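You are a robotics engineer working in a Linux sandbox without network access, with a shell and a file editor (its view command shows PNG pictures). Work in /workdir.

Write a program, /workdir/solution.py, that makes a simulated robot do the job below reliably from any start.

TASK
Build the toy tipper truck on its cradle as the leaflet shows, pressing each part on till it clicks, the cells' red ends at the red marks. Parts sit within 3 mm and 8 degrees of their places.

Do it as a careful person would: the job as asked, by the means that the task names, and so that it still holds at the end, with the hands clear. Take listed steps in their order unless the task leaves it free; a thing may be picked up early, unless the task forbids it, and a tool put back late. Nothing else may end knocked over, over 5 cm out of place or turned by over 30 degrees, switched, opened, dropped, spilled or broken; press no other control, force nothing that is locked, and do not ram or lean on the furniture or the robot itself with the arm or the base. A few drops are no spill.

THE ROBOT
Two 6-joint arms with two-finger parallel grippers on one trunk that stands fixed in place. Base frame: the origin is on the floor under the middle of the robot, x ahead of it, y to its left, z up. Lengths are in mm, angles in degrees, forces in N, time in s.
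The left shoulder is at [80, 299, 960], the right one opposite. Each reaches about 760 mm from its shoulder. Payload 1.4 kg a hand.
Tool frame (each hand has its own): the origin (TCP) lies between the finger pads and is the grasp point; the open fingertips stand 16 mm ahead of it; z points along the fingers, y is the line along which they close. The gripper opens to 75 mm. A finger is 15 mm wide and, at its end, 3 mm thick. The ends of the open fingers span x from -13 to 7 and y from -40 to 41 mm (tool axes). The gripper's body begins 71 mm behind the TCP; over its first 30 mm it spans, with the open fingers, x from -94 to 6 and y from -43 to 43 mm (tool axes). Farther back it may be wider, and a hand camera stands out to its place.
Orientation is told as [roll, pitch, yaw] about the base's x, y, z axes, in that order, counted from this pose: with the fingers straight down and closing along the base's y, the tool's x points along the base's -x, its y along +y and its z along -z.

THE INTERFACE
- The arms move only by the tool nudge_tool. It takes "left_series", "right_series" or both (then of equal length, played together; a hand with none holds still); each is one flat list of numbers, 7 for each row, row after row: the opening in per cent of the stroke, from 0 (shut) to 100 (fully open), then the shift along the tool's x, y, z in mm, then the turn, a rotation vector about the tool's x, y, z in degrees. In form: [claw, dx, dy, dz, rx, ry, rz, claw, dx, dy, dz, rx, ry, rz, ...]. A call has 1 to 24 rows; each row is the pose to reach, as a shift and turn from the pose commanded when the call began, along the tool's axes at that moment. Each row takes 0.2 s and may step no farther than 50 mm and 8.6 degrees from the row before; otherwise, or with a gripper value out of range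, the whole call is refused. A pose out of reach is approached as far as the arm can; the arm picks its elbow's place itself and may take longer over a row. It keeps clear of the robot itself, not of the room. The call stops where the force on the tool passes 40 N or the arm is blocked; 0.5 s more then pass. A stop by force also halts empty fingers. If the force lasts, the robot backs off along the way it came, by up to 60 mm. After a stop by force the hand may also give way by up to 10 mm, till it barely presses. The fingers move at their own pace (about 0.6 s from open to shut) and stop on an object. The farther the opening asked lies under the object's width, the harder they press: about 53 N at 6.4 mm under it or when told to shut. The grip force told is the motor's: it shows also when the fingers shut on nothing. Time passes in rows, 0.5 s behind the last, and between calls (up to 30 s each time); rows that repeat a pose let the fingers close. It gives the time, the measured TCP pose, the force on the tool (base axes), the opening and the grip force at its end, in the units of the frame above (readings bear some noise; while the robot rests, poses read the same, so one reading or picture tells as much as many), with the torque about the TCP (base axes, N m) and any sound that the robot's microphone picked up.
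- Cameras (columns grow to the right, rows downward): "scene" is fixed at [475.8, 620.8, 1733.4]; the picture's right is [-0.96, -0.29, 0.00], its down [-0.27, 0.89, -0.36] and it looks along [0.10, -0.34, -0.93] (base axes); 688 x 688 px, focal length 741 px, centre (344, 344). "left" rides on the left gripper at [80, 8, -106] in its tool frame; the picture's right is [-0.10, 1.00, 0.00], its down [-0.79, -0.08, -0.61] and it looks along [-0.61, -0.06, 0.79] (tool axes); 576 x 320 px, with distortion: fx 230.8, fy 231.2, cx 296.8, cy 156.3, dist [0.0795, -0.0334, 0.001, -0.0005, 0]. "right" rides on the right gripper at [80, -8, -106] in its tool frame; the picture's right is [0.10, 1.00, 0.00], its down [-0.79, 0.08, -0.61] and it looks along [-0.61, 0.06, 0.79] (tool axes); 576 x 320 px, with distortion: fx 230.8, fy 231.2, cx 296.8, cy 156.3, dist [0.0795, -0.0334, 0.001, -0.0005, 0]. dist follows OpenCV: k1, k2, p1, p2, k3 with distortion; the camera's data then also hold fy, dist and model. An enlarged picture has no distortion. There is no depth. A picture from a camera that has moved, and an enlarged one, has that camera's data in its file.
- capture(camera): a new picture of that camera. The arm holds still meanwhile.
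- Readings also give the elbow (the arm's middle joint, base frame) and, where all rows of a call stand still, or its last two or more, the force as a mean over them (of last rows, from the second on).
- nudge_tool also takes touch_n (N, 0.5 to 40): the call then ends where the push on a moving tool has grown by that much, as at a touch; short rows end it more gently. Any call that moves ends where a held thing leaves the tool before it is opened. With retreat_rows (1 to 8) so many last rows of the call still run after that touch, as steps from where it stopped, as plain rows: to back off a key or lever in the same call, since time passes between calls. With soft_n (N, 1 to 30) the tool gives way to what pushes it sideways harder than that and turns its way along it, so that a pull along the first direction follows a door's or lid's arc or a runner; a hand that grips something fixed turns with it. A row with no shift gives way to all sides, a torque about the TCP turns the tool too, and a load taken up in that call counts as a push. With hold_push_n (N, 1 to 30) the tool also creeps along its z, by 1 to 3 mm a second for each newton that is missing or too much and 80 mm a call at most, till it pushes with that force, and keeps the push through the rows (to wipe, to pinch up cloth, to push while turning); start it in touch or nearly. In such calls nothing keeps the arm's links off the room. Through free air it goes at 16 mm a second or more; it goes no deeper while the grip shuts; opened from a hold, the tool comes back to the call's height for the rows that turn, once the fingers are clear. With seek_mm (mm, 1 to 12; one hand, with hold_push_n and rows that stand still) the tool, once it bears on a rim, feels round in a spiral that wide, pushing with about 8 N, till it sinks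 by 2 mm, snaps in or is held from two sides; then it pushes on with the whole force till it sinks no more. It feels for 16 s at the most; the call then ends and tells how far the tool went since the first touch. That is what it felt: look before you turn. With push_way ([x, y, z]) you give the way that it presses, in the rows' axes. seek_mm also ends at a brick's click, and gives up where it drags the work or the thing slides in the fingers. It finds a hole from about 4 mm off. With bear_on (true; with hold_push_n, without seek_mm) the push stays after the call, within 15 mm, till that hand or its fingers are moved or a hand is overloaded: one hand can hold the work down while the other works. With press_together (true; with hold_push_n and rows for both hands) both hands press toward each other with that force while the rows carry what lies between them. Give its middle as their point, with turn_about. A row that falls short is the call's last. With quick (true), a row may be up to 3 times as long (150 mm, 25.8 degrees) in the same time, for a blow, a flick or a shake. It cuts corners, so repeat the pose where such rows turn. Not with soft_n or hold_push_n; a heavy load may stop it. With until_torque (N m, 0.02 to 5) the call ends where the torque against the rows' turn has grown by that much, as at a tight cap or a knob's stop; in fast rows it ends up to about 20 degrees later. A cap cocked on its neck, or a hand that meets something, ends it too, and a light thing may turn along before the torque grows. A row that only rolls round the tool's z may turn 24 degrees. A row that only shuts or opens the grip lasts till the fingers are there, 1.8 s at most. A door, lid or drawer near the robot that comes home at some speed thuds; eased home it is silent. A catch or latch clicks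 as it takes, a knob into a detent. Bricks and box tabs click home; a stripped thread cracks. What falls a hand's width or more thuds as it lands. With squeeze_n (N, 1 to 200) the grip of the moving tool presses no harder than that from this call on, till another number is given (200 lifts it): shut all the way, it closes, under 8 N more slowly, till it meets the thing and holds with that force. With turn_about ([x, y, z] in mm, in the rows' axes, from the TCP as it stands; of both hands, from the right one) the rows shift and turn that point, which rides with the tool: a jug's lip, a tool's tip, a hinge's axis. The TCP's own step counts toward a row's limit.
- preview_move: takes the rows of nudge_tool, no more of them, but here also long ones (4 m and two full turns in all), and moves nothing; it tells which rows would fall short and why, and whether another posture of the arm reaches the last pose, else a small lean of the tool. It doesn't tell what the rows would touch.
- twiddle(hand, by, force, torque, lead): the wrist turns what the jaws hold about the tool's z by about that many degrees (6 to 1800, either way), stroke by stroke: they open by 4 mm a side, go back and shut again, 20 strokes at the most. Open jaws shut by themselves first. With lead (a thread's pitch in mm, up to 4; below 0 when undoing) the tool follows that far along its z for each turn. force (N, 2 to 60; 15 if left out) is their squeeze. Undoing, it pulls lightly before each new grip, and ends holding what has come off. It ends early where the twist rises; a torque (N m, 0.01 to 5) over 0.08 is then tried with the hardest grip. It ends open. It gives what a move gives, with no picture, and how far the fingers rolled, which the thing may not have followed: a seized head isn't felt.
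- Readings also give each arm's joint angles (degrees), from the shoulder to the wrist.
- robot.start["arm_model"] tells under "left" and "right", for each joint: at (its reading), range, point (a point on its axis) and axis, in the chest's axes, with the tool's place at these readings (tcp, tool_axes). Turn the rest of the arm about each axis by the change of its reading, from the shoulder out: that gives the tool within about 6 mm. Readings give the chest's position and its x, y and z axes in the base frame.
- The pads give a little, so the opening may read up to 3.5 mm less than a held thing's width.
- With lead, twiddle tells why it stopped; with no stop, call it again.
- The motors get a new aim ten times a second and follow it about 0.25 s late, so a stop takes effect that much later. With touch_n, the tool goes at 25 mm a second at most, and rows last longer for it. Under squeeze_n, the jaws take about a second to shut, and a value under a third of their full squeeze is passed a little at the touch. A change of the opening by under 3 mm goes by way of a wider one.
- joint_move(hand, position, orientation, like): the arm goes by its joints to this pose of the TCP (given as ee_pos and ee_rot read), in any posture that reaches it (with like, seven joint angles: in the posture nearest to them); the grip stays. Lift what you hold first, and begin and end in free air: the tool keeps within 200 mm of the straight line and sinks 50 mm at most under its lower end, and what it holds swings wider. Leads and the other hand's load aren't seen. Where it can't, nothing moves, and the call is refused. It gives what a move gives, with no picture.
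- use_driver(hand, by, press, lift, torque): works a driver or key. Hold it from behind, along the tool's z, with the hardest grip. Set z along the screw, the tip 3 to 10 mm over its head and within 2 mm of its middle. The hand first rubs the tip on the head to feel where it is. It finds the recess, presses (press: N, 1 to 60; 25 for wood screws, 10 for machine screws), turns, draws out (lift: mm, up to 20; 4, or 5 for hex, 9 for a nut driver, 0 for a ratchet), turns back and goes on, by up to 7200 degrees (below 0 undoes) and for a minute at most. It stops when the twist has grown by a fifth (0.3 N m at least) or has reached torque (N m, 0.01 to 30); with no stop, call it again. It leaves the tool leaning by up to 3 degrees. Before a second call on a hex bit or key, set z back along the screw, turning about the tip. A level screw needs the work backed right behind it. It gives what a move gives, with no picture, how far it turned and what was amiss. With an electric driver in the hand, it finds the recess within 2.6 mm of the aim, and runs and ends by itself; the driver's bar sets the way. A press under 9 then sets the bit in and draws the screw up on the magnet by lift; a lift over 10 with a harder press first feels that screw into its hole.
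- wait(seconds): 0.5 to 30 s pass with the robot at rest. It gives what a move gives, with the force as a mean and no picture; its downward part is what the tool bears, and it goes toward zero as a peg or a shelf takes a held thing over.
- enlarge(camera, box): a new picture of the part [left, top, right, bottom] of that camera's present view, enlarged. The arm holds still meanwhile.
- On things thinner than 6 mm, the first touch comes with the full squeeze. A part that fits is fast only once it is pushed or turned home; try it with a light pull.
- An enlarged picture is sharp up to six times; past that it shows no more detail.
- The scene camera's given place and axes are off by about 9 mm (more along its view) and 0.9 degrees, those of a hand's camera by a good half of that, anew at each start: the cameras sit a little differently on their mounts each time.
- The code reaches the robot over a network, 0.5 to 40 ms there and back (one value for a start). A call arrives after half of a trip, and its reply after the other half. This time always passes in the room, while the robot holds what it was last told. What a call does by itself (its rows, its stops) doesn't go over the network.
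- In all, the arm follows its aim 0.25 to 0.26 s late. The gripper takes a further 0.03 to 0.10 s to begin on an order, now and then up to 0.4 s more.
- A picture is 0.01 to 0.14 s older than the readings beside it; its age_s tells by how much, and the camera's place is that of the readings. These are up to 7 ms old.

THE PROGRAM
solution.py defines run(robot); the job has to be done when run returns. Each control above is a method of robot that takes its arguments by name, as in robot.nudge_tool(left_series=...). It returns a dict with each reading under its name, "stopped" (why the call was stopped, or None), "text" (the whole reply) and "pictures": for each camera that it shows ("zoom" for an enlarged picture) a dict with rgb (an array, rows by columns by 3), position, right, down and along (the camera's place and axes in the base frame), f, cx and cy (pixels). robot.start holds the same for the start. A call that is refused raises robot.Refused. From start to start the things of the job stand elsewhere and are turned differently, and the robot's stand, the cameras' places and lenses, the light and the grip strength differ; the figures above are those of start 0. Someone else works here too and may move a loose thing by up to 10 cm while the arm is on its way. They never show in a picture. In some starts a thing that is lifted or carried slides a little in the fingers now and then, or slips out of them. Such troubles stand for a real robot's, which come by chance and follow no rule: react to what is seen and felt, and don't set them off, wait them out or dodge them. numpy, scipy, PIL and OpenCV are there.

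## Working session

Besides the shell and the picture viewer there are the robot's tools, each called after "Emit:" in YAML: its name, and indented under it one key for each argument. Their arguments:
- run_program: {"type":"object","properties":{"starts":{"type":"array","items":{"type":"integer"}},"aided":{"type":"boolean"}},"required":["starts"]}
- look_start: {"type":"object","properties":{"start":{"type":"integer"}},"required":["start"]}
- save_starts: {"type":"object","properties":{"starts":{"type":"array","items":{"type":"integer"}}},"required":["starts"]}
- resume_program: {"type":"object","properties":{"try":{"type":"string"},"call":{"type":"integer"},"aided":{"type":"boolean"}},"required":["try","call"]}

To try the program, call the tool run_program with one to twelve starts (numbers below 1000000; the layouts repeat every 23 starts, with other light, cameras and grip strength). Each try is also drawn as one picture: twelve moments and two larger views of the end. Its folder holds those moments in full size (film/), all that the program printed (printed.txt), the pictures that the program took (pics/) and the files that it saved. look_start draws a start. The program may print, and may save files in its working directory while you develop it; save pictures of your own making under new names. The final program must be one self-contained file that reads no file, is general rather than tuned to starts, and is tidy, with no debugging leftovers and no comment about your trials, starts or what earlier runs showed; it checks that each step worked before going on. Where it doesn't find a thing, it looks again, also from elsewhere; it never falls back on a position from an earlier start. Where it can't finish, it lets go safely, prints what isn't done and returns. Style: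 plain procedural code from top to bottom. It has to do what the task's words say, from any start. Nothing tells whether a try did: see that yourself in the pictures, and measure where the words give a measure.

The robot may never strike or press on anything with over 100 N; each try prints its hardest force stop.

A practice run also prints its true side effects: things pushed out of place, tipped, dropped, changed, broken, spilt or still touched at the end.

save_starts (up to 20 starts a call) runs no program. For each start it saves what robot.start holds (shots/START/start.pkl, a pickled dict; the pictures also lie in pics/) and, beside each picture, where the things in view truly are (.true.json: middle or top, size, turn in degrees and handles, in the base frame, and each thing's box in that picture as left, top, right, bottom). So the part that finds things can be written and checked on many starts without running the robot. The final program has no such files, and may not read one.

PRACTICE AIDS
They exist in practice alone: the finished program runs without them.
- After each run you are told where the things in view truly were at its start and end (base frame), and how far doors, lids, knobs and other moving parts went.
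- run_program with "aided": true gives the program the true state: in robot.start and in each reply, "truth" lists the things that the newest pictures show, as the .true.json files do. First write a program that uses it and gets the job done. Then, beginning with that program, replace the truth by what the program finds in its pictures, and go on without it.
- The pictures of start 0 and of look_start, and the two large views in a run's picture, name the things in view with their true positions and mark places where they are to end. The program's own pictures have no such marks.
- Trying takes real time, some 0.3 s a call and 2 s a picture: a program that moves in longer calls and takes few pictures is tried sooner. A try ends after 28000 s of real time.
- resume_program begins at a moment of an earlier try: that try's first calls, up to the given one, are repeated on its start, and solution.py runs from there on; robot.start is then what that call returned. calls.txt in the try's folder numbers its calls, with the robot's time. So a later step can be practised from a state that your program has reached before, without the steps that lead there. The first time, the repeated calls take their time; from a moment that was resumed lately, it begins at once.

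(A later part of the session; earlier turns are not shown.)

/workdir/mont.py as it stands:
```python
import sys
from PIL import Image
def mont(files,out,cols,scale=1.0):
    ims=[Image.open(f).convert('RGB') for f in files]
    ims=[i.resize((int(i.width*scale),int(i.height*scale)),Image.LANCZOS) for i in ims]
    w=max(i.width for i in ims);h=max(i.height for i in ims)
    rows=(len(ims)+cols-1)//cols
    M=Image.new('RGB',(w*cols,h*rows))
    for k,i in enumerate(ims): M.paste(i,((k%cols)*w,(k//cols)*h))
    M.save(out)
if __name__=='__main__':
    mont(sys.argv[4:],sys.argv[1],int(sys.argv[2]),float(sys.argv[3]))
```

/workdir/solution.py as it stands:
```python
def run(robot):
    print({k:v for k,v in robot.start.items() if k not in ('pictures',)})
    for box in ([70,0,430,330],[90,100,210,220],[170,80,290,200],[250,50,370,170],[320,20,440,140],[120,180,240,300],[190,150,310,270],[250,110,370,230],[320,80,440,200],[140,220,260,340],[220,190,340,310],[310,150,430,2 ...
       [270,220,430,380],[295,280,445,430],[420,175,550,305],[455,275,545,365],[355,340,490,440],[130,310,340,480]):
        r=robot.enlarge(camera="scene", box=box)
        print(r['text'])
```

View /workdir/v/a.png

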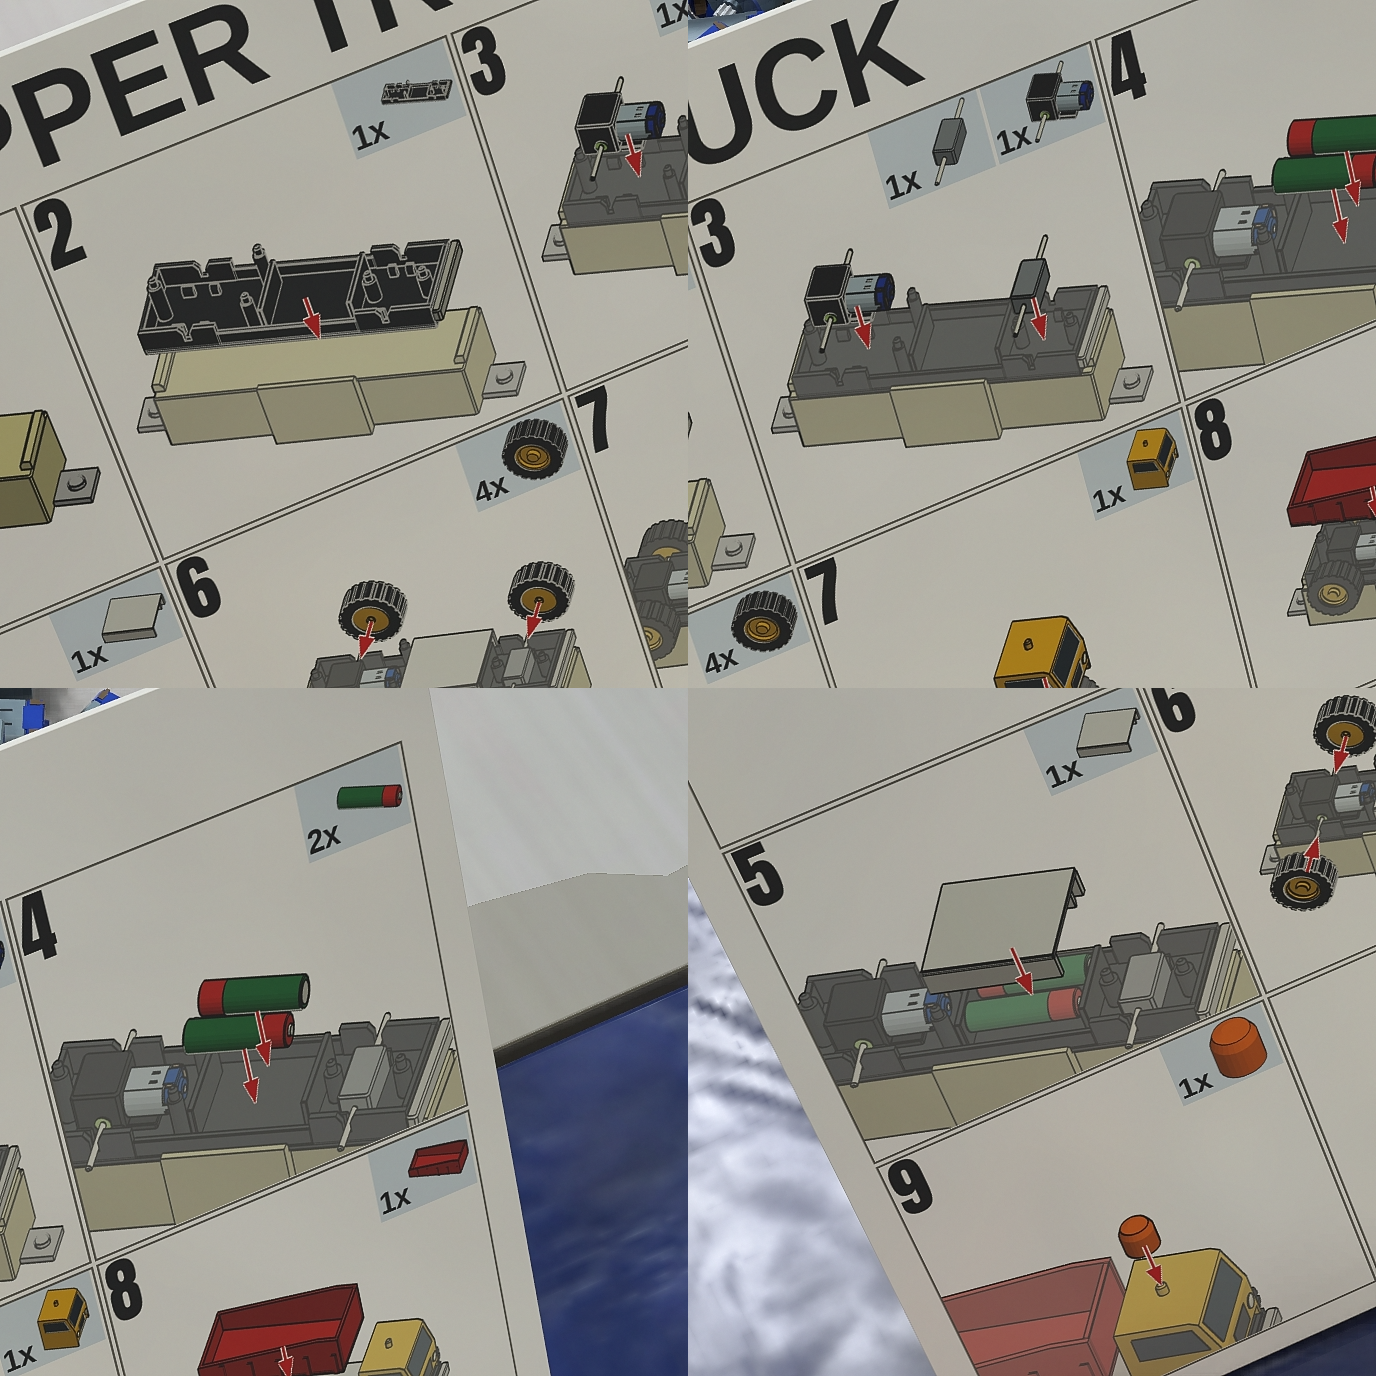

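View /workdir/v/b.png

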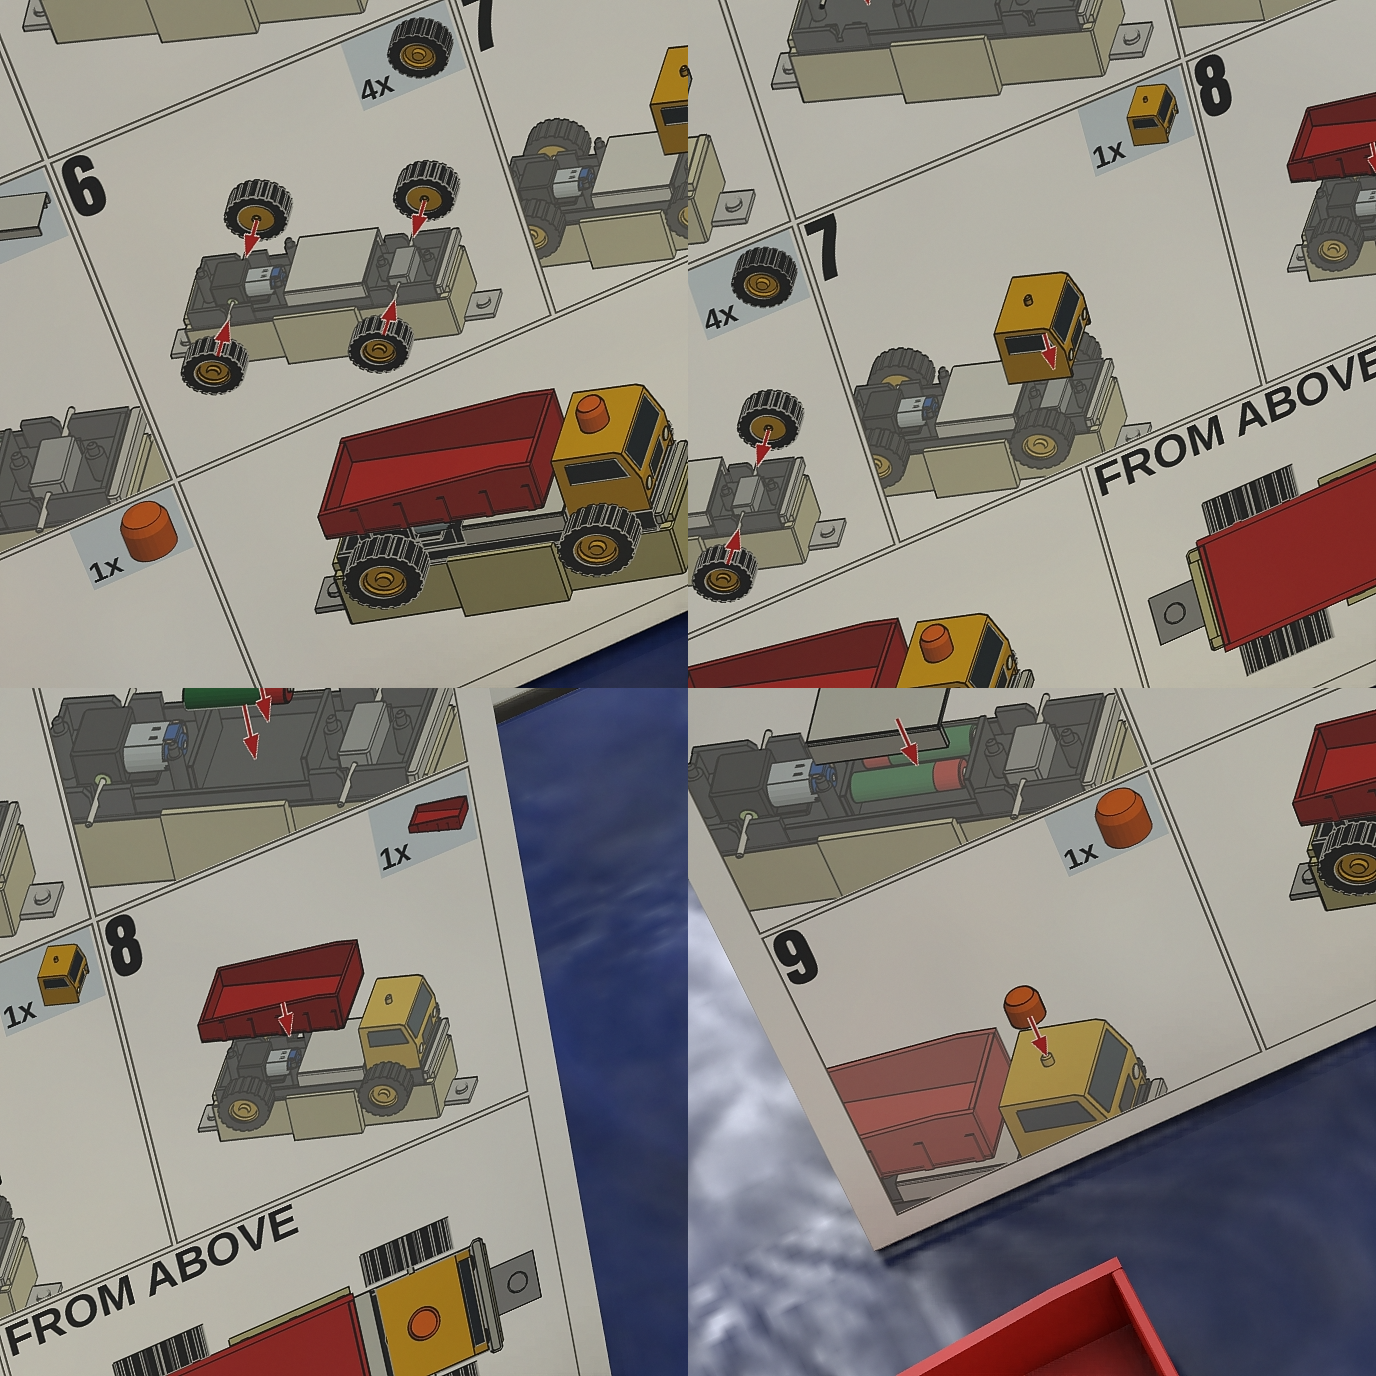

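View /workdir/v/c.png

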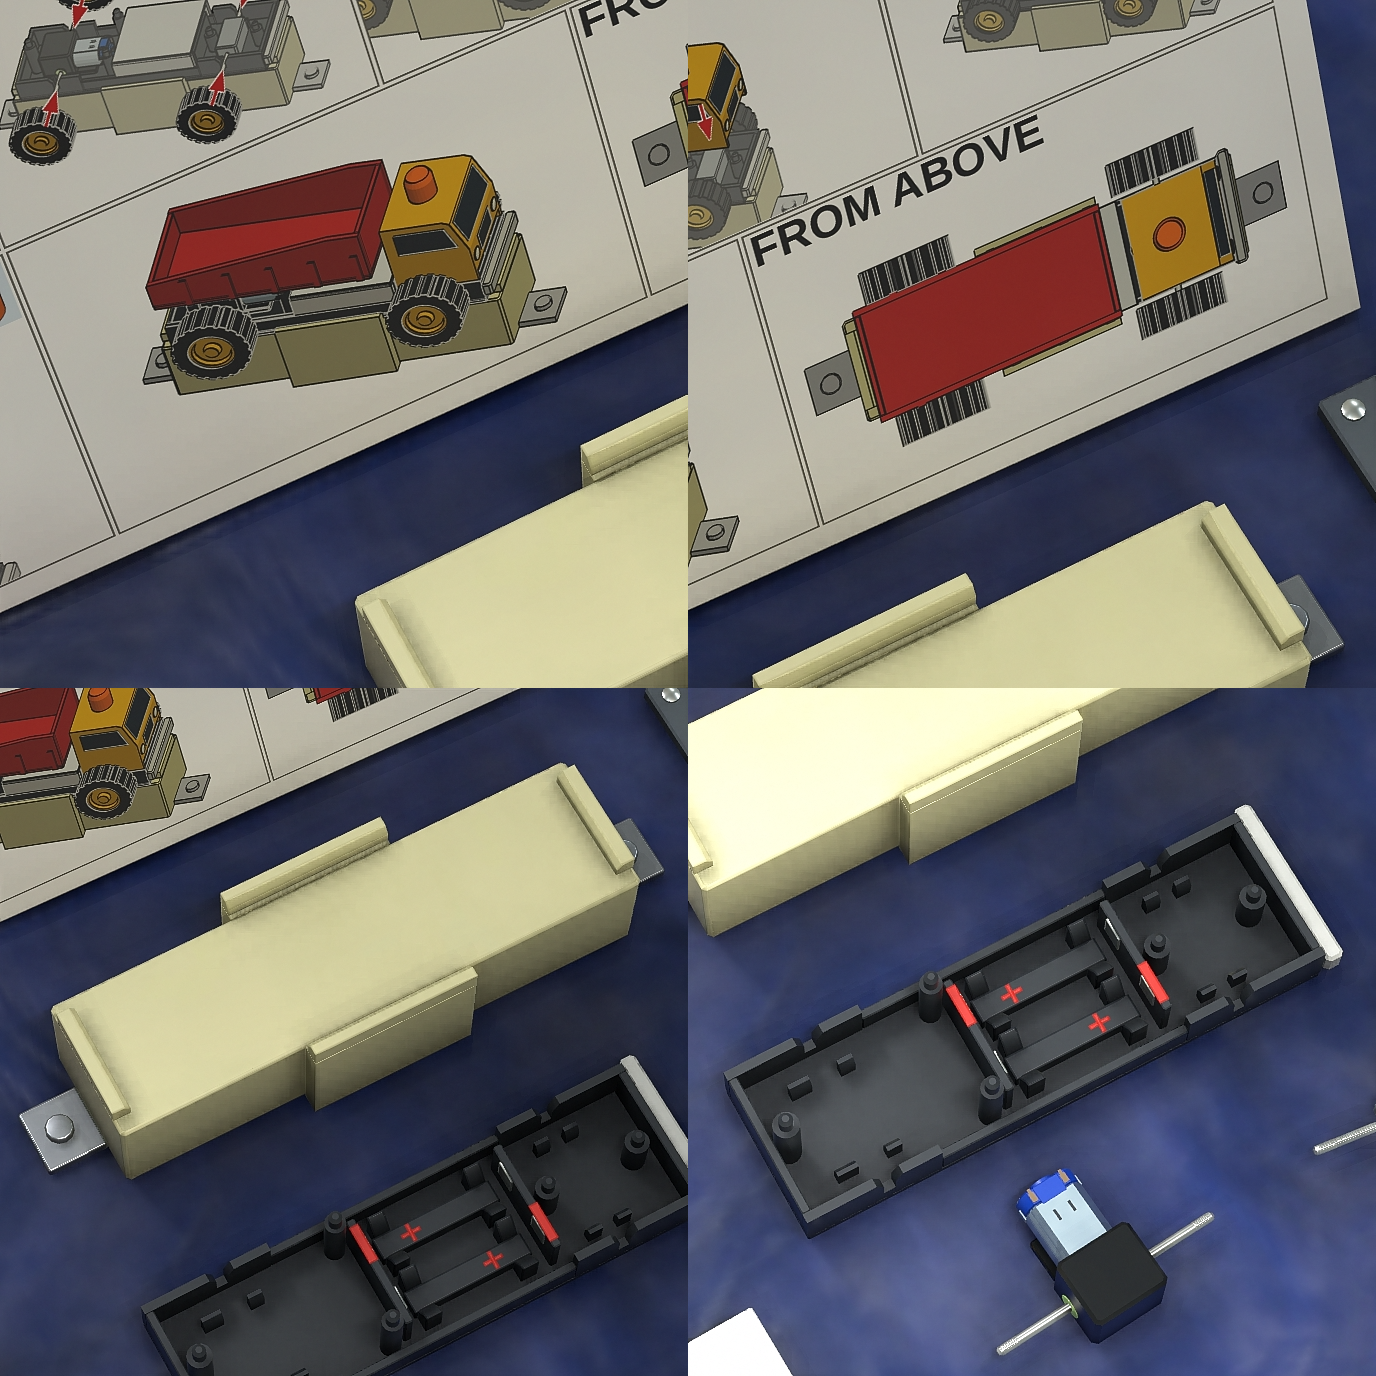

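View /workdir/v/d.png

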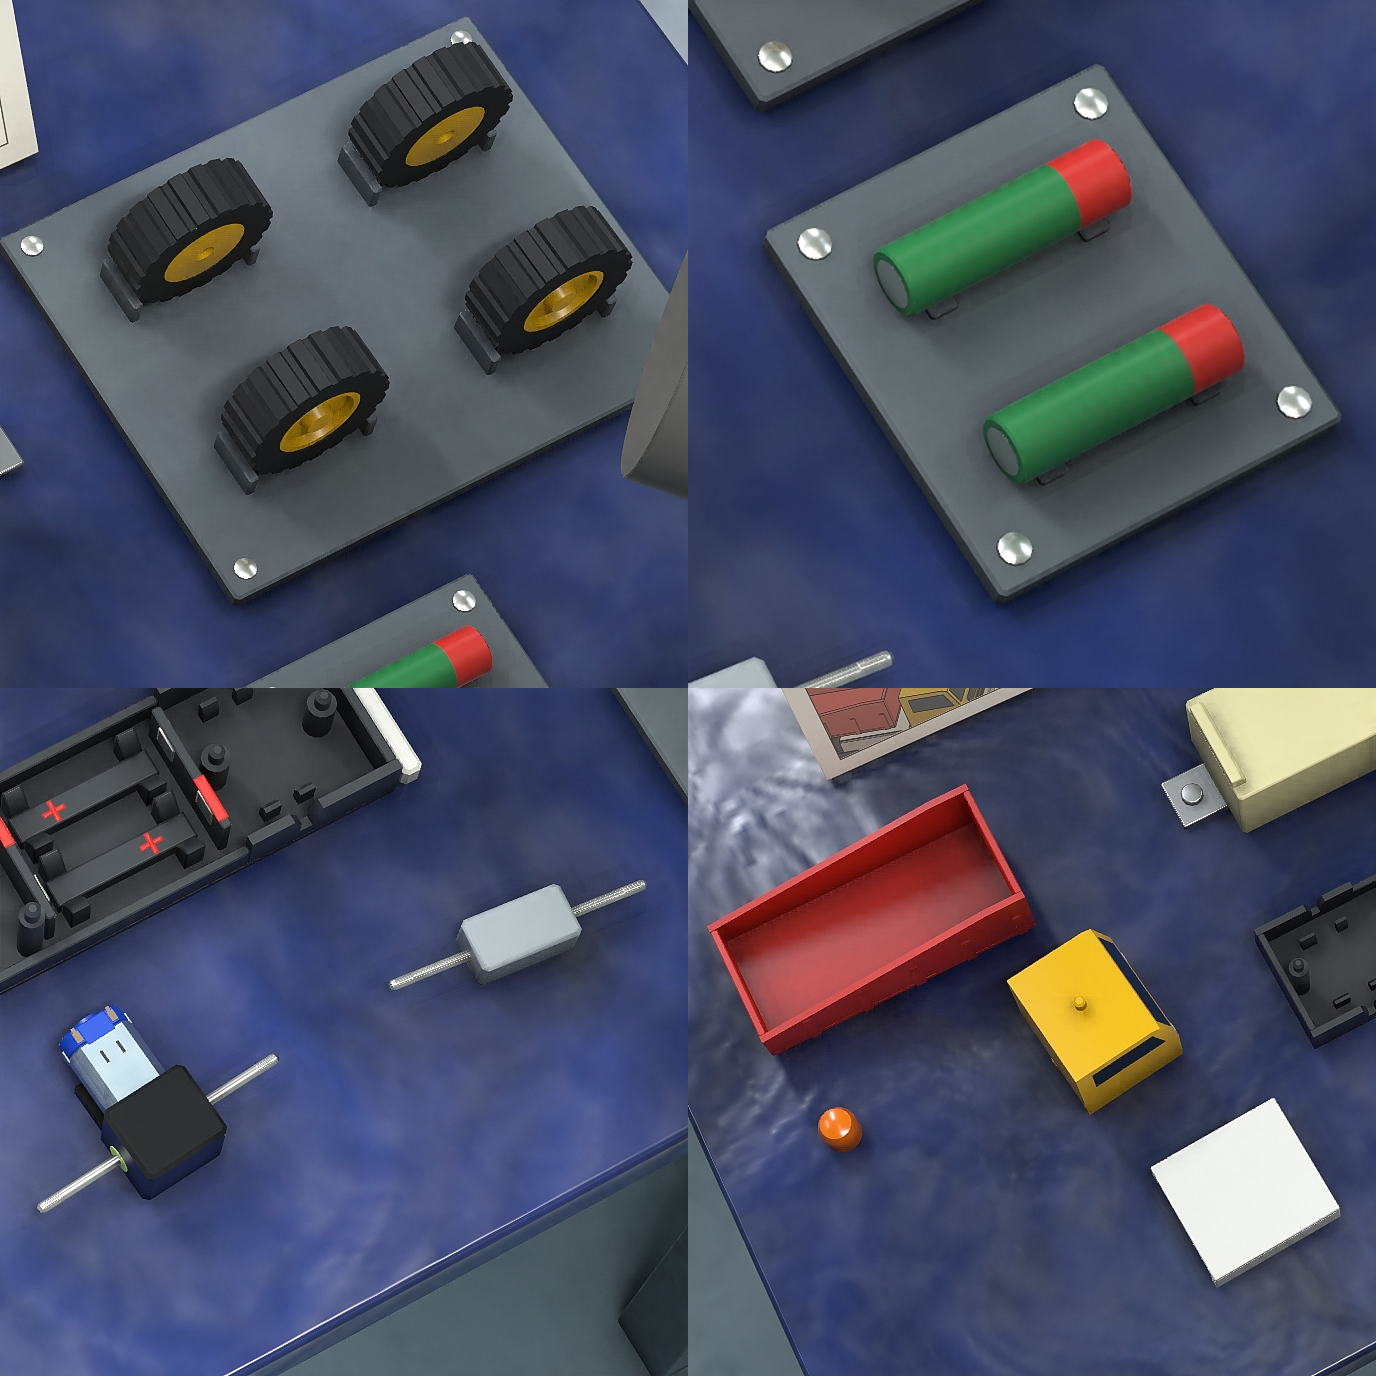

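```bash
cd /workdir; python3 mont.py v/a.png 3 0.75 shots/{1,2,3,4,5,6}/pics/000_scene.png;  python3 mont.py v/b.png 3 0.75 shots/{7,8,9,10,11,0}/pics/000_scene.png
python3 - <<'EOF'
import json,pickle,numpy as np
for s in range(12):
    t=json.load(open(f'/workdir/shots/{s}/pics/000_scene.true.json'))['things']
    st=pickle.load(open(f'/workdir/shots/{s}/start.pkl','rb'))
    c=st['pictures']['scene']
    print(s, 'L',st['left_ee_pos'],st['left_ee_rot'],'R',st['right_ee_pos'],st['right_ee_rot'],st['chest position'],'cam',c['position'],c['along'],c['f'],c['rgb'].shape)
    print('   ',' | '.join(f"{x['name'].split()[-1]} {int(x['centre'][0])},{int(x['centre'][1])},{int(x['centre'][2])} y{int(x['yaw'])}" for x in t))
    if s<3: print({k:(v if k!='rgb' else v.shape) for k,v in st['pictures']['left'].items()})
EOF
```

```text
0 L [272.4, 286.1, 1027.0] [0.3, 0.1, 0.0] R [272.1, -17.7, 982.6] [0.5, 0.0, 0.1] [-0.2, 0.1, 960.0] cam [ 475.8  620.8 1733.4] [ 0.1046 -0.3442 -0.9331] 741.0 (688, 688, 3)
    chassis 546,263,765 y-135 | gearbox 512,330,759 y-40 | axle 423,254,755 y-51 | wheel 439,73,776 y-135 | wheel 382,17,776 y-135 | wheel 482,30,776 y-135 | wheel 425,-26,776 y-135 | cell 365,169,761 y-135 | cell 393,142,761 y-135 | cover 600,417,758 y-133 | cab 681,368,776 y-128 | beacon 770,439,756 y-136 | bed 786,354,769 y-135
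{'position': array([ 193.1,  293.3, 1133.1]), 'right': array([0.0963, 0.9953, 0.0049]), 'down': array([ 0.7883, -0.0793,  0.6102]), 'along': array([ 0.6077, -0.0549, -0.7923]), 'f': 230.8, 'cx': 296.8, 'cy': 156.3, 'fy': 231.2, 'dist': array([ 0.0795, -0.0334,  0.001 , -0.0005,  0.    ]), 'model': 'radial', 'age_s': 0.04, 'rgb': (320, 576, 3)}
1 L [331.1, 364.9, 982.0] [-0.2, -0.4, -0.4] R [271.5, -22.4, 982.4] [0.6, 0.0, 0.1] [0.1, 0.1, 960.1] cam [ 554.4  599.4 1718.4] [-0.0398 -0.39   -0.9199] 738.2 (688, 688, 3)
    chassis 530,240,765 y-133 | gearbox 504,343,759 y-53 | axle 421,239,755 y-37 | wheel 439,73,776 y-135 | wheel 382,17,776 y-135 | wheel 482,30,776 y-135 | wheel 425,-26,776 y-135 | cell 361,164,761 y-135 | cell 393,142,761 y-135 | cover 556,410,758 y-126 | cab 684,372,776 y-135 | beacon 760,420,756 y-170 | bed 755,322,769 y-133
{'position': array([ 250.9,  374.1, 1087.5]), 'right': array([ 0.1038,  0.9946, -0.0032]), 'down': array([ 0.782 , -0.0797,  0.6182]), 'along': array([ 0.6146, -0.0666, -0.786 ]), 'f': 230.8, 'cx': 296.8, 'cy': 156.3, 'fy': 231.2, 'dist': array([ 0.0795, -0.0334,  0.001 , -0.0005,  0.    ]), 'model': 'radial', 'age_s': 0.04, 'rgb': (320, 576, 3)}
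2 L [301.5, 255.6, 1006.6] [0.2, -0.1, 0.0] R [304.1, -386.4, 979.8] [-0.5, 0.5, -0.2] [0.1, -0.0, 960.1] cam [ 303.7  476.8 1852.5] [ 0.1861 -0.1813 -0.9657] 894.4 (688, 688, 3)
    chassis 528,233,765 y-138 | gearbox 488,343,759 y-34 | axle 428,238,755 y-48 | wheel 439,73,776 y-135 | wheel 382,17,776 y-135 | wheel 482,30,776 y-135 | wheel 425,-26,776 y-135 | cell 365,169,761 y-135 | cell 393,142,761 y-135 | cover 621,419,758 y-137 | cab 683,355,776 y-133 | beacon 686,442,756 y-161 | bed 781,325,769 y-135
{'position': array([ 223.6,  262.8, 1109.5]), 'right': array([0.0979, 0.9952, 0.0037]), 'down': array([ 0.7855, -0.0795,  0.6138]), 'along': array([ 0.6111, -0.0572, -0.7894]), 'f': 230.8, 'cx': 296.8, 'cy': 156.3, 'fy': 231.2, 'dist': array([ 0.0795, -0.0334,  0.001 , -0.0005,  0.    ]), 'model': 'radial', 'age_s': 0.053, 'rgb': (320, 576, 3)}
3 L [289.3, 270.0, 981.3] [0.3, -0.2, 0.0] R [271.0, -18.8, 982.3] [0.4, 0.3, 0.3] [0.0, 0.1, 960.0] cam [ 512.3  607.6 1726.7] [ 0.0151 -0.3941 -0.919 ] 767.9 (688, 688, 3)
    chassis 533,218,765 y-127 | gearbox 502,314,759 y-44 | axle 433,262,755 y-44 | wheel 439,73,776 y-135 | wheel 382,17,776 y-135 | wheel 482,30,776 y-135 | wheel 425,-26,776 y-135 | cell 365,169,761 y-135 | cell 393,142,761 y-135 | cover 586,386,758 y-135 | cab 662,348,776 y-130 | beacon 718,400,756 y-116 | bed 773,337,769 y-137
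4 L [316.6, 352.2, 983.7] [-0.6, 0.1, -0.5] R [269.0, -43.1, 982.3] [0.5, 0.0, 0.1] [0.1, -0.1, 960.1] cam [ 414.8  470.  1782.9] [ 0.1155 -0.2018 -0.9726] 630.6 (688, 688, 3)
    chassis 536,224,765 y-136 | gearbox 508,350,759 y-57 | axle 394,270,755 y-53 | wheel 439,73,776 y-135 | wheel 382,17,776 y-135 | wheel 482,30,776 y-135 | wheel 425,-26,776 y-135 | cell 365,169,761 y-135 | cell 393,142,761 y-135 | cover 584,433,758 y-148 | cab 638,331,776 y-133 | beacon 687,364,756 y-105 | bed 751,303,769 y-145
5 L [279.3, 277.4, 981.3] [-0.4, 0.1, 0.0] R [271.8, 2.8, 983.4] [0.8, 0.1, 0.2] [-0.0, -0.1, 960.1] cam [ 484.7  595.7 1692.8] [ 0.0962 -0.3605 -0.9278] 737.5 (688, 688, 3)
    chassis 529,231,765 y-129 | gearbox 513,370,759 y-44 | axle 428,276,755 y-33 | wheel 439,73,776 y-135 | wheel 382,17,776 y-135 | wheel 482,30,776 y-135 | wheel 425,-26,776 y-135 | cell 365,169,761 y-135 | cell 393,142,761 y-135 | cover 630,397,758 y-138 | cab 675,333,776 y-147 | beacon 748,430,756 y-171 | bed 760,298,769 y-134
6 L [333.0, 312.8, 982.0] [-0.5, 0.5, -0.5] R [305.4, -383.7, 978.1] [-0.4, 0.3, -0.3] [0.2, 0.0, 960.0] cam [ 665.6 1041.7 1910.6] [-0.0941 -0.6203 -0.7787] 945.1 (688, 688, 3)
    chassis 530,243,765 y-131 | gearbox 512,375,759 y-45 | axle 462,280,755 y-53 | wheel 439,73,776 y-135 | wheel 382,17,776 y-135 | wheel 482,30,776 y-135 | wheel 425,-26,776 y-135 | cell 365,169,761 y-135 | cell 393,142,761 y-135 | cover 620,428,758 y-134 | cab 684,371,776 y-135 | beacon 745,457,756 y-105 | bed 786,348,769 y-139
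7 L [280.9, 279.0, 1028.9] [0.4, -0.2, 0.0] R [271.8, -18.6, 982.3] [0.4, 0.1, 0.2] [-0.1, 0.1, 960.0] cam [ 440.3  462.2 1746.9] [ 0.1346 -0.2068 -0.9691] 567.5 (688, 688, 3)
    chassis 536,240,765 y-124 | gearbox 516,360,759 y-44 | axle 391,256,755 y-57 | wheel 439,73,776 y-135 | wheel 382,17,776 y-135 | wheel 482,30,776 y-135 | wheel 425,-26,776 y-135 | cell 365,169,761 y-135 | cell 384,133,761 y-135 | cover 602,432,758 y-159 | cab 692,377,776 y-142 | beacon 740,452,756 y-157 | bed 745,309,769 y-134
8 L [313.4, 295.6, 982.0] [0.7, -0.3, -0.6] R [305.0, -383.7, 978.2] [-0.3, 0.4, -0.3] [0.0, 0.1, 959.9] cam [ 434.2  542.4 1836.1] [ 0.1214 -0.2382 -0.9636] 838.9 (688, 688, 3)
    chassis 532,250,765 y-130 | gearbox 511,369,759 y-57 | axle 438,278,755 y-61 | wheel 439,73,776 y-135 | wheel 382,17,776 y-135 | wheel 482,30,776 y-135 | wheel 425,-26,776 y-135 | cell 365,169,761 y-135 | cell 393,142,761 y-135 | cover 641,431,758 y-145 | cab 694,369,776 y-133 | beacon 722,418,756 y-144 | bed 781,346,769 y-137
9 L [282.0, 312.3, 981.6] [0.6, -0.1, -0.5] R [271.8, -31.2, 982.1] [-0.1, -0.4, 0.2] [0.1, -0.1, 959.9] cam [ 377.9  485.7 1797.4] [ 0.1157 -0.2032 -0.9723] 712.0 (688, 688, 3)
    chassis 527,223,765 y-137 | gearbox 537,350,759 y-53 | axle 466,267,755 y-64 | wheel 439,73,776 y-135 | wheel 382,17,776 y-135 | wheel 482,30,776 y-135 | wheel 425,-26,776 y-135 | cell 365,169,761 y-135 | cell 393,142,761 y-135 | cover 586,426,758 y-115 | cab 689,367,776 y-136 | beacon 728,463,756 y-125 | bed 793,332,769 y-122
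10 L [322.3, 350.7, 1017.9] [-0.4, -0.2, -0.6] R [273.4, 3.0, 982.1] [-0.1, -0.3, 0.2] [0.1, -0.0, 960.1] cam [ 643.6  941.4 1420.1] [-0.097  -0.7885 -0.6073] 903.8 (688, 688, 3)
    chassis 547,250,765 y-134 | gearbox 493,334,759 y-35 | axle 412,257,755 y-60 | wheel 439,73,776 y-135 | wheel 382,17,776 y-135 | wheel 482,30,776 y-135 | wheel 425,-26,776 y-135 | cell 365,169,761 y-135 | cell 393,142,761 y-135 | cover 630,446,758 y-140 | cab 674,365,776 y-138 | beacon 738,422,756 y-107 | bed 759,314,769 y-141
11 L [313.2, 312.9, 981.9] [-0.4, -0.3, -0.5] R [304.0, -387.8, 980.1] [-0.6, 0.4, -0.2] [-0.1, -0.2, 960.2] cam [ 599.2  734.9 1699.4] [-0.0382 -0.5214 -0.8525] 825.1 (688, 688, 3)
    chassis 559,248,765 y-137 | gearbox 529,358,759 y-68 | axle 452,273,755 y-62 | wheel 439,73,776 y-135 | wheel 382,17,776 y-135 | wheel 482,30,776 y-135 | wheel 425,-26,776 y-135 | cell 365,169,761 y-135 | cell 393,142,761 y-135 | cover 635,415,758 y-110 | cab 686,348,776 y-127 | beacon 758,440,756 y-139 | bed 763,314,769 y-132
```

View /workdir/v/a.png

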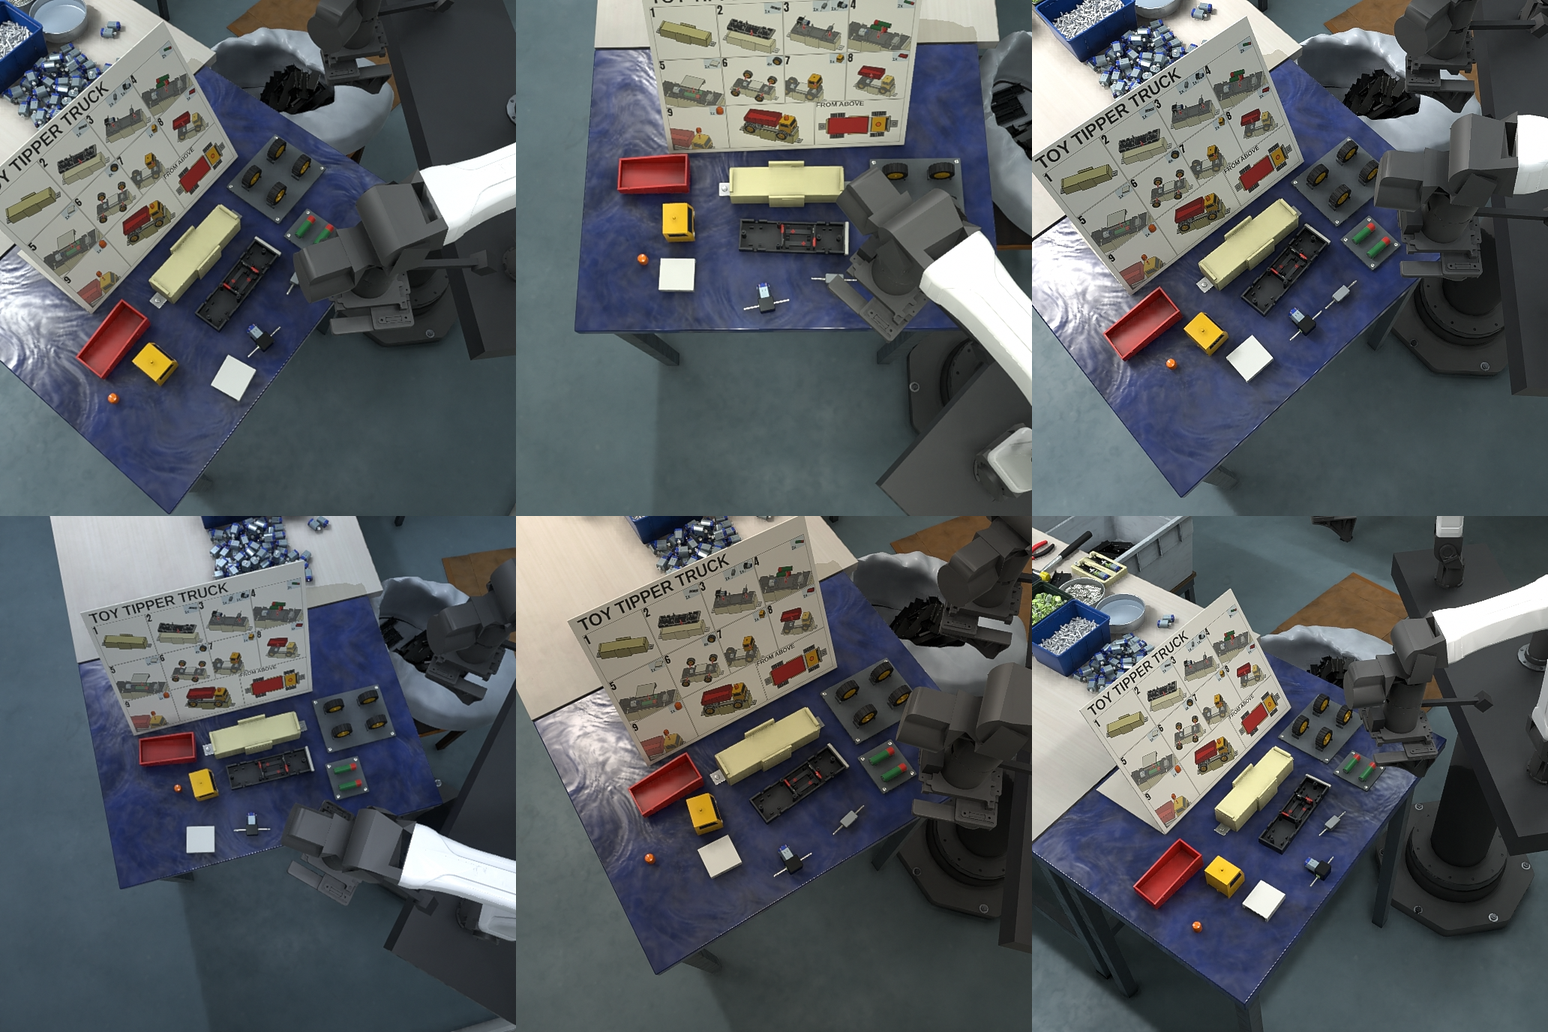

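View /workdir/v/b.png

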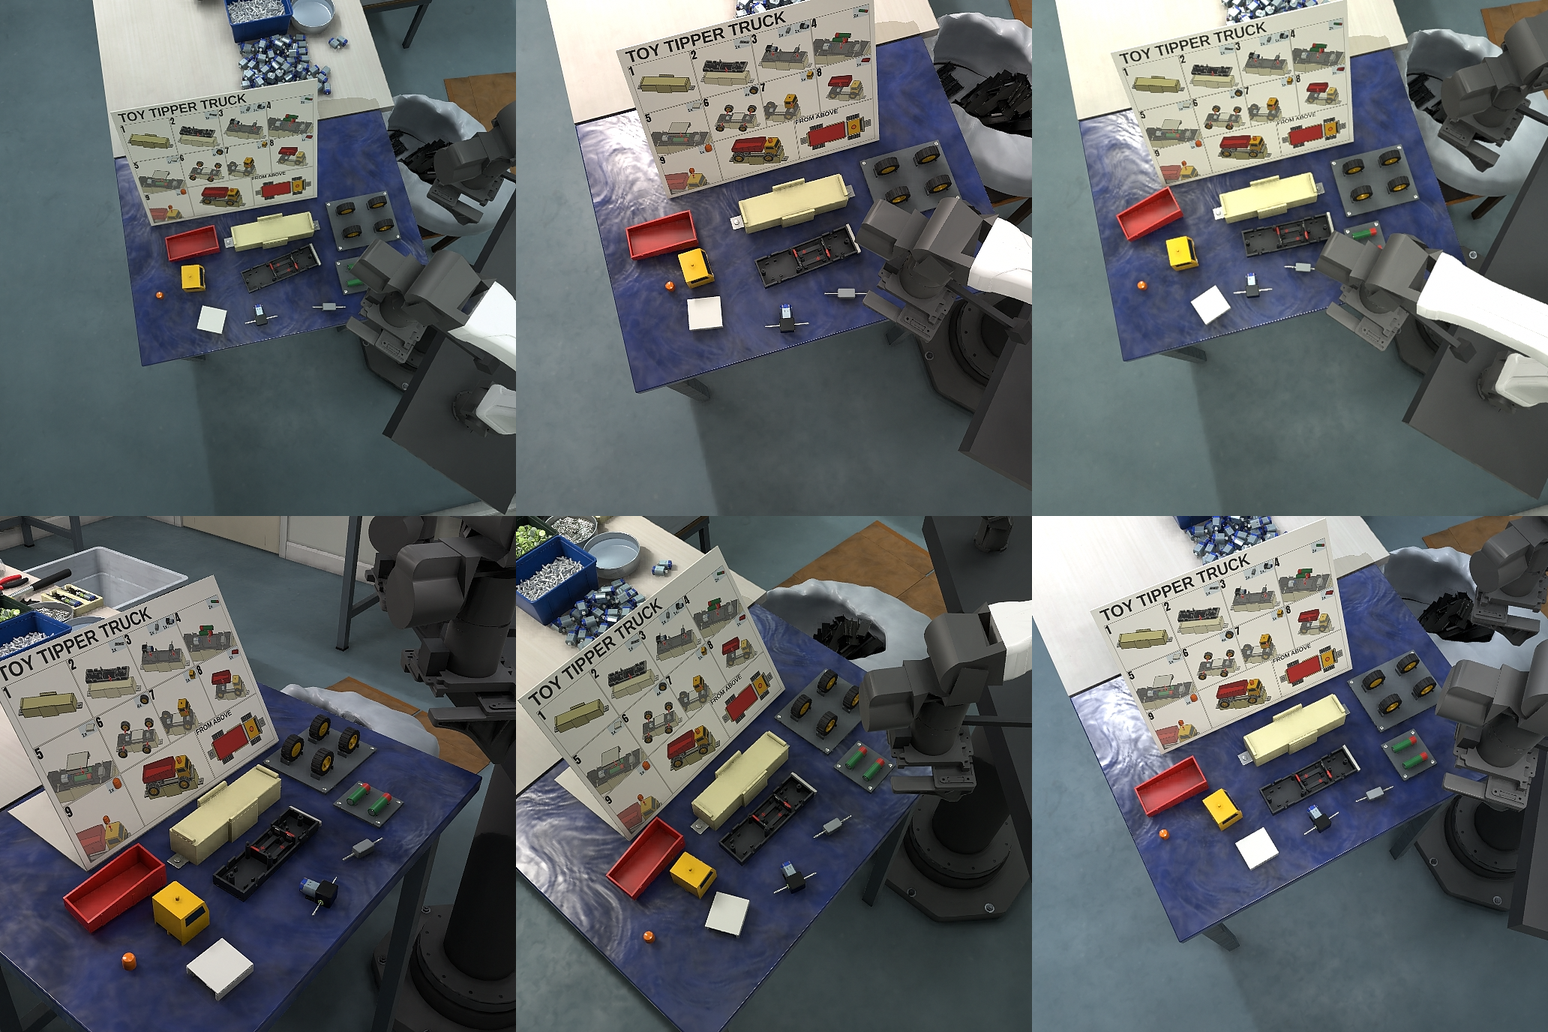

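```bash
cd /workdir; mkdir -p dev; cat > dev/base0.py <<'EOF'
import numpy as np, pickle, time, os, sys
from scipy.spatial.transform import Rotation as Rot
R0=np.diag([-1.,1,-1])
def rpy(r,p,y): return Rot.from_euler('xyz',[r,p,y],degrees=True).as_matrix()@R0
def torpy(R): return Rot.from_matrix(R@R0).as_euler('xyz',degrees=True)
class Arm:
    def __init__(s,robot,hand):
        s.r=robot;s.h=hand;s.last=robot.start
        s.p,s.R=s.meas();s.claw=100
    def meas(s):
        return np.array(s.last[s.h+'_ee_pos'],float),rpy(*s.last[s.h+'_ee_rot'])
    def go(s,p,R,claw=None,step=35,rs=7,hold=0,**kw):
        if claw is not None: s.claw=claw
        p=np.array(p,float)
        while True:
            d=s.R.T@(p-s.p); rv=Rot.from_matrix(s.R.T@R).as_rotvec(degrees=True)
            n=max(1,int(np.ceil(np.linalg.norm(d)/step)),int(np.ceil(np.linalg.norm(rv)/rs)))
            m=min(n,24-hold)
            rows=[[s.claw,*(d*k/n),*(rv*k/n)] for k in range(1,m+1)]
            if m==n: rows+= [rows[-1]]*hold
            s.last=s.r.nudge_tool(**{s.h+'_series':[float(x) for r in rows for x in r]},**kw)
            s.p=s.p+s.R@d*m/n; s.R=s.R@Rot.from_rotvec(rv*m/n,degrees=True).as_matrix()
            if m==n or s.last['stopped']: break
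        return s.last
    def show(s,tag=''):
        p,R=s.meas()
        print(tag,'cmd',s.p.round(1),torpy(s.R).round(1),'err',(p-s.p).round(1),Rot.from_matrix(R@s.R.T).as_rotvec(degrees=True).round(1),'F',s.last[s.h+'_wrist_force'],'q',s.last[s.h+'_joint angles'],'w',s.last[s.h+'_width'],s.last['stopped'] or '')
EOF
cat dev/base0.py > solution.py; cat >> solution.py <<'EOF'
def run(robot):
    print(os.getcwd(), os.cpu_count(), sys.version)
    L=Arm(robot,'left')
    t=time.time()
    L.go([480,220,950],rpy(0,0,45));L.show('a');print(time.time()-t)
    print(L.last['text']);print(L.last.keys(), L.last['pictures'].keys())
    t=time.time();r=robot.capture(camera='left');print(time.time()-t)
    t=time.time();r=robot.capture(camera='scene');print(time.time()-t)
    L.go([546,263,850],rpy(0,0,45));L.show('b')
    r=robot.capture(camera='left')
    t=time.time();r=robot.enlarge(camera='left',box=[150,40,440,260]);print(time.time()-t)
    print(r['text'],{k:(v if k!='rgb' else v.shape) for k,v in r['pictures']['zoom'].items()})
    r=robot.enlarge(camera='left',box=[0,0,576,320])
    print(r['text'],{k:(v if k!='rgb' else v.shape) for k,v in r['pictures']['zoom'].items()})
    r=robot.enlarge(camera='left',box=[200,40,400,300])
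    print(r['text'],{k:(v if k!='rgb' else v.shape) for k,v in r['pictures']['zoom'].items()})
    for ax in range(3):
        for sg in (1,-1):
            for k in range(8):
                d=np.zeros(3);d[ax]=sg*1.0
                L.go(L.p+d,L.R);L.show(f'{ax}{sg}')
    for k in range(3):
        L.last=robot.wait(seconds=2);L.show('wait')
    L.go(L.p,L.R,claw=20,hold=4);L.show()
    r=robot.capture(camera='left')
    L.go(L.p,L.R,claw=0,hold=4);L.show()
    r=robot.capture(camera='left')
    r=robot.capture(camera='scene')
EOF
```

```text
(no output)
```

Emit:
run_program:
  starts: [0]

```text
start 0: the program ran to its end; ended at 50 s after 64 calls; force stops 0; side effects: none; picture: runs/003_start0/film.png
truly, at the start (base frame, mm): truck chassis middle [546.0, 263.0, 765.0], turned -135.0 degrees; drive gearbox middle [512.0, 330.0, 759.0], turned -40.0 degrees; front axle middle [423.0, 254.0, 755.0], turned -51.0 degrees; truck wheel middle [439.0, 73.0, 776.0], turned -135.0 degrees; truck wheel middle [382.0, 17.0, 776.0], turned -135.0 degrees; truck wheel middle [482.0, 30.0, 776.0], turned -135.0 degrees; truck wheel middle [425.0, -26.0, 776.0], turned -135.0 degrees; pen cell middle [365.0, 169.0, 761.0], turned -135.0 degrees; pen cell middle [393.0, 142.0, 761.0], turned -135.0 degrees; battery cover middle [600.0, 417.0, 758.0], turned -133.0 degrees; truck cab middle [681.0, 368.0, 776.0], turned -128.0 degrees; roof beacon middle [770.0, 439.0, 756.0], turned -136.0 degrees; tipper bed middle [786.0, 354.0, 769.0], turned -135.0 degrees
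truly, at the end (base frame, mm): truck chassis middle [546.0, 263.0, 765.0], turned -135.0 degrees; drive gearbox middle [512.0, 330.0, 759.0], turned -40.0 degrees; front axle middle [423.0, 254.0, 755.0], turned -51.0 degrees; truck wheel middle [439.0, 73.0, 776.0], turned -135.0 degrees; truck wheel middle [382.0, 17.0, 776.0], turned -135.0 degrees; truck wheel middle [482.0, 30.0, 776.0], turned -135.0 degrees; truck wheel middle [425.0, -26.0, 776.0], turned -135.0 degrees; pen cell middle [365.0, 169.0, 761.0], turned -135.0 degrees; pen cell middle [393.0, 142.0, 761.0], turned -135.0 degrees; battery cover middle [600.0, 417.0, 758.0], turned -133.0 degrees; truck cab middle [681.0, 368.0, 776.0], turned -128.0 degrees; roof beacon middle [770.0, 439.0, 756.0], turned -136.0 degrees; tipper bed middle [786.0, 354.0, 769.0], turned -135.0 degrees; truck leaflet middle [748.0, 79.0, 881.0], turned -136.0 degrees; toy motor middle [788.0, -67.0, 758.0], turned -151.0 degrees; toy motor middle [750.0, -111.0, 758.0], turned 32.0 degrees
.9, 90.2, 45.5] w 74.9 
21 cmd [546. 263. 855.] [ 0.  0. 45.] err [-4.7  2.2 -4.2] [ 0.2  0.2 -0. ] F [0.0, 0.2, -0.9] q [0.5, 66.5, 0.0, 31.4, 82.3, 90.2, 45.5] w 74.9 
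21 cmd [546. 263. 856.] [ 0.  0. 45.] err [-4.8  2.1 -5.1] [ 0.2  0.2 -0. ] F [-0.1, 0.6, -0.3] q [0.5, 66.5, 0.0, 31.4, 82.3, 90.2, 45.5] w 74.9 
21 cmd [546. 263. 857.] [ 0.  0. 45.] err [-5.3  2.2 -5.3] [ 0.2  0.2 -0. ] F [0.0, 0.8, -0.1] q [0.5, 66.5, 0.0, 31.2, 82.5, 90.2, 45.5] w 74.9 
21 cmd [546. 263. 858.] [ 0.  0. 45.] err [-3.1  1.7 -0.7] [ 0.1 -0.4 -0. ] F [1.8, -0.2, -0.2] q [0.5, 66.5, 0.0, 29.8, 83.3, 90.2, 45.5] w 74.9 
2-1 cmd [546. 263. 857.] [ 0.  0. 45.] err [-3.9  1.6 -1.6] [ 0.2 -0.2 -0. ] F [1.3, -0.4, 0.3] q [0.5, 66.5, 0.0, 30.3, 83.0, 90.2, 45.5] w 74.9 
2-1 cmd [546. 263. 856.] [ 0.  0. 45.] err [-3.7  1.6 -0.5] [ 0.1 -0.3 -0. ] F [2.6, 0.1, 1.3] q [0.5, 66.5, 0.0, 30.2, 83.0, 90.2, 45.5] w 74.9 
2-1 cmd [546. 263. 855.] [ 0.  0. 45.] err [-3.6  1.5  0.2] [ 0.1 -0.3 -0. ] F [0.9, 0.6, 0.5] q [0.5, 66.5, 0.0, 30.2, 83.0, 90.2, 45.5] w 74.9 
2-1 cmd [546. 263. 854.] [ 0.  0. 45.] err [-4.6  1.7 -3.3] [ 0.1  0.1 -0. ] F [0.3, -0.8, 0.3] q [0.5, 66.3, 0.0, 31.7, 82.1, 90.2, 45.5] w 74.9 
2-1 cmd [546. 263. 853.] [ 0.  0. 45.] err [-4.6  1.9 -2.4] [ 0.1  0.1 -0. ] F [0.8, 0.3, -0.1] q [0.5, 66.4, 0.0, 31.7, 82.1, 90.2, 45.5] w 74.9 
2-1 cmd [546. 263. 852.] [ 0.  0. 45.] err [-4.   1.6 -1.8] [0.1 0.  0. ] F [0.2, 0.0, 0.7] q [0.5, 66.4, 0.0, 31.7, 81.9, 90.2, 45.5] w 74.9 
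2-1 cmd [546. 263. 851.] [ 0.  0. 45.] err [-4.8  2.  -3.3] [ 0.2  0.2 -0. ] F [-2.2, 0.0, 0.2] q [0.5, 66.4, 0.0, 32.4, 81.4, 90.2, 45.5] w 74.9 
2-1 cmd [546. 263. 850.] [ 0.  0. 45.] err [-4.4  1.9 -2.1] [0.2 0.1 0. ] F [-0.1, 0.4, -0.1] q [0.5, 66.3, 0.0, 32.5, 81.3, 90.2, 45.5] w 74.9 
wait cmd [546. 263. 850.] [ 0.  0. 45.] err [-4.4  1.8 -2.1] [0.2 0.1 0. ] F [1.0, 0.1, 0.0] q [0.5, 66.3, 0.0, 32.5, 81.3, 90.2, 45.5] w 74.9 
wait cmd [546. 263. 850.] [ 0.  0. 45.] err [-4.4  1.8 -2. ] [0.2 0.1 0. ] F [0.7, 0.2, -0.2] q [0.5, 66.3, 0.0, 32.5, 81.3, 90.2, 45.5] w 74.9 
wait cmd [546. 263. 850.] [ 0.  0. 45.] err [-4.4  1.7 -2. ] [0.2 0.1 0. ] F [0.7, 0.6, 1.2] q [0.5, 66.3, 0.0, 32.5, 81.3, 90.2, 45.5] w 74.9 
 cmd [546. 263. 850.] [ 0.  0. 45.] err [-3.9  1.1  0.8] [ 0.1 -0.  -0.1] F [-1.2, -0.6, 1.3] q [0.6, 66.6, 0.0, 31.1, 82.2, 90.2, 45.5] w 14.9 
 cmd [546. 263. 850.] [ 0.  0. 45.] err [-4.8  1.2 -2.6] [ 0.1  0.1 -0. ] F [-0.9, 0.5, -0.9] q [0.6, 66.3, 0.0, 32.6, 81.2, 90.1, 45.5] w 0.0
```

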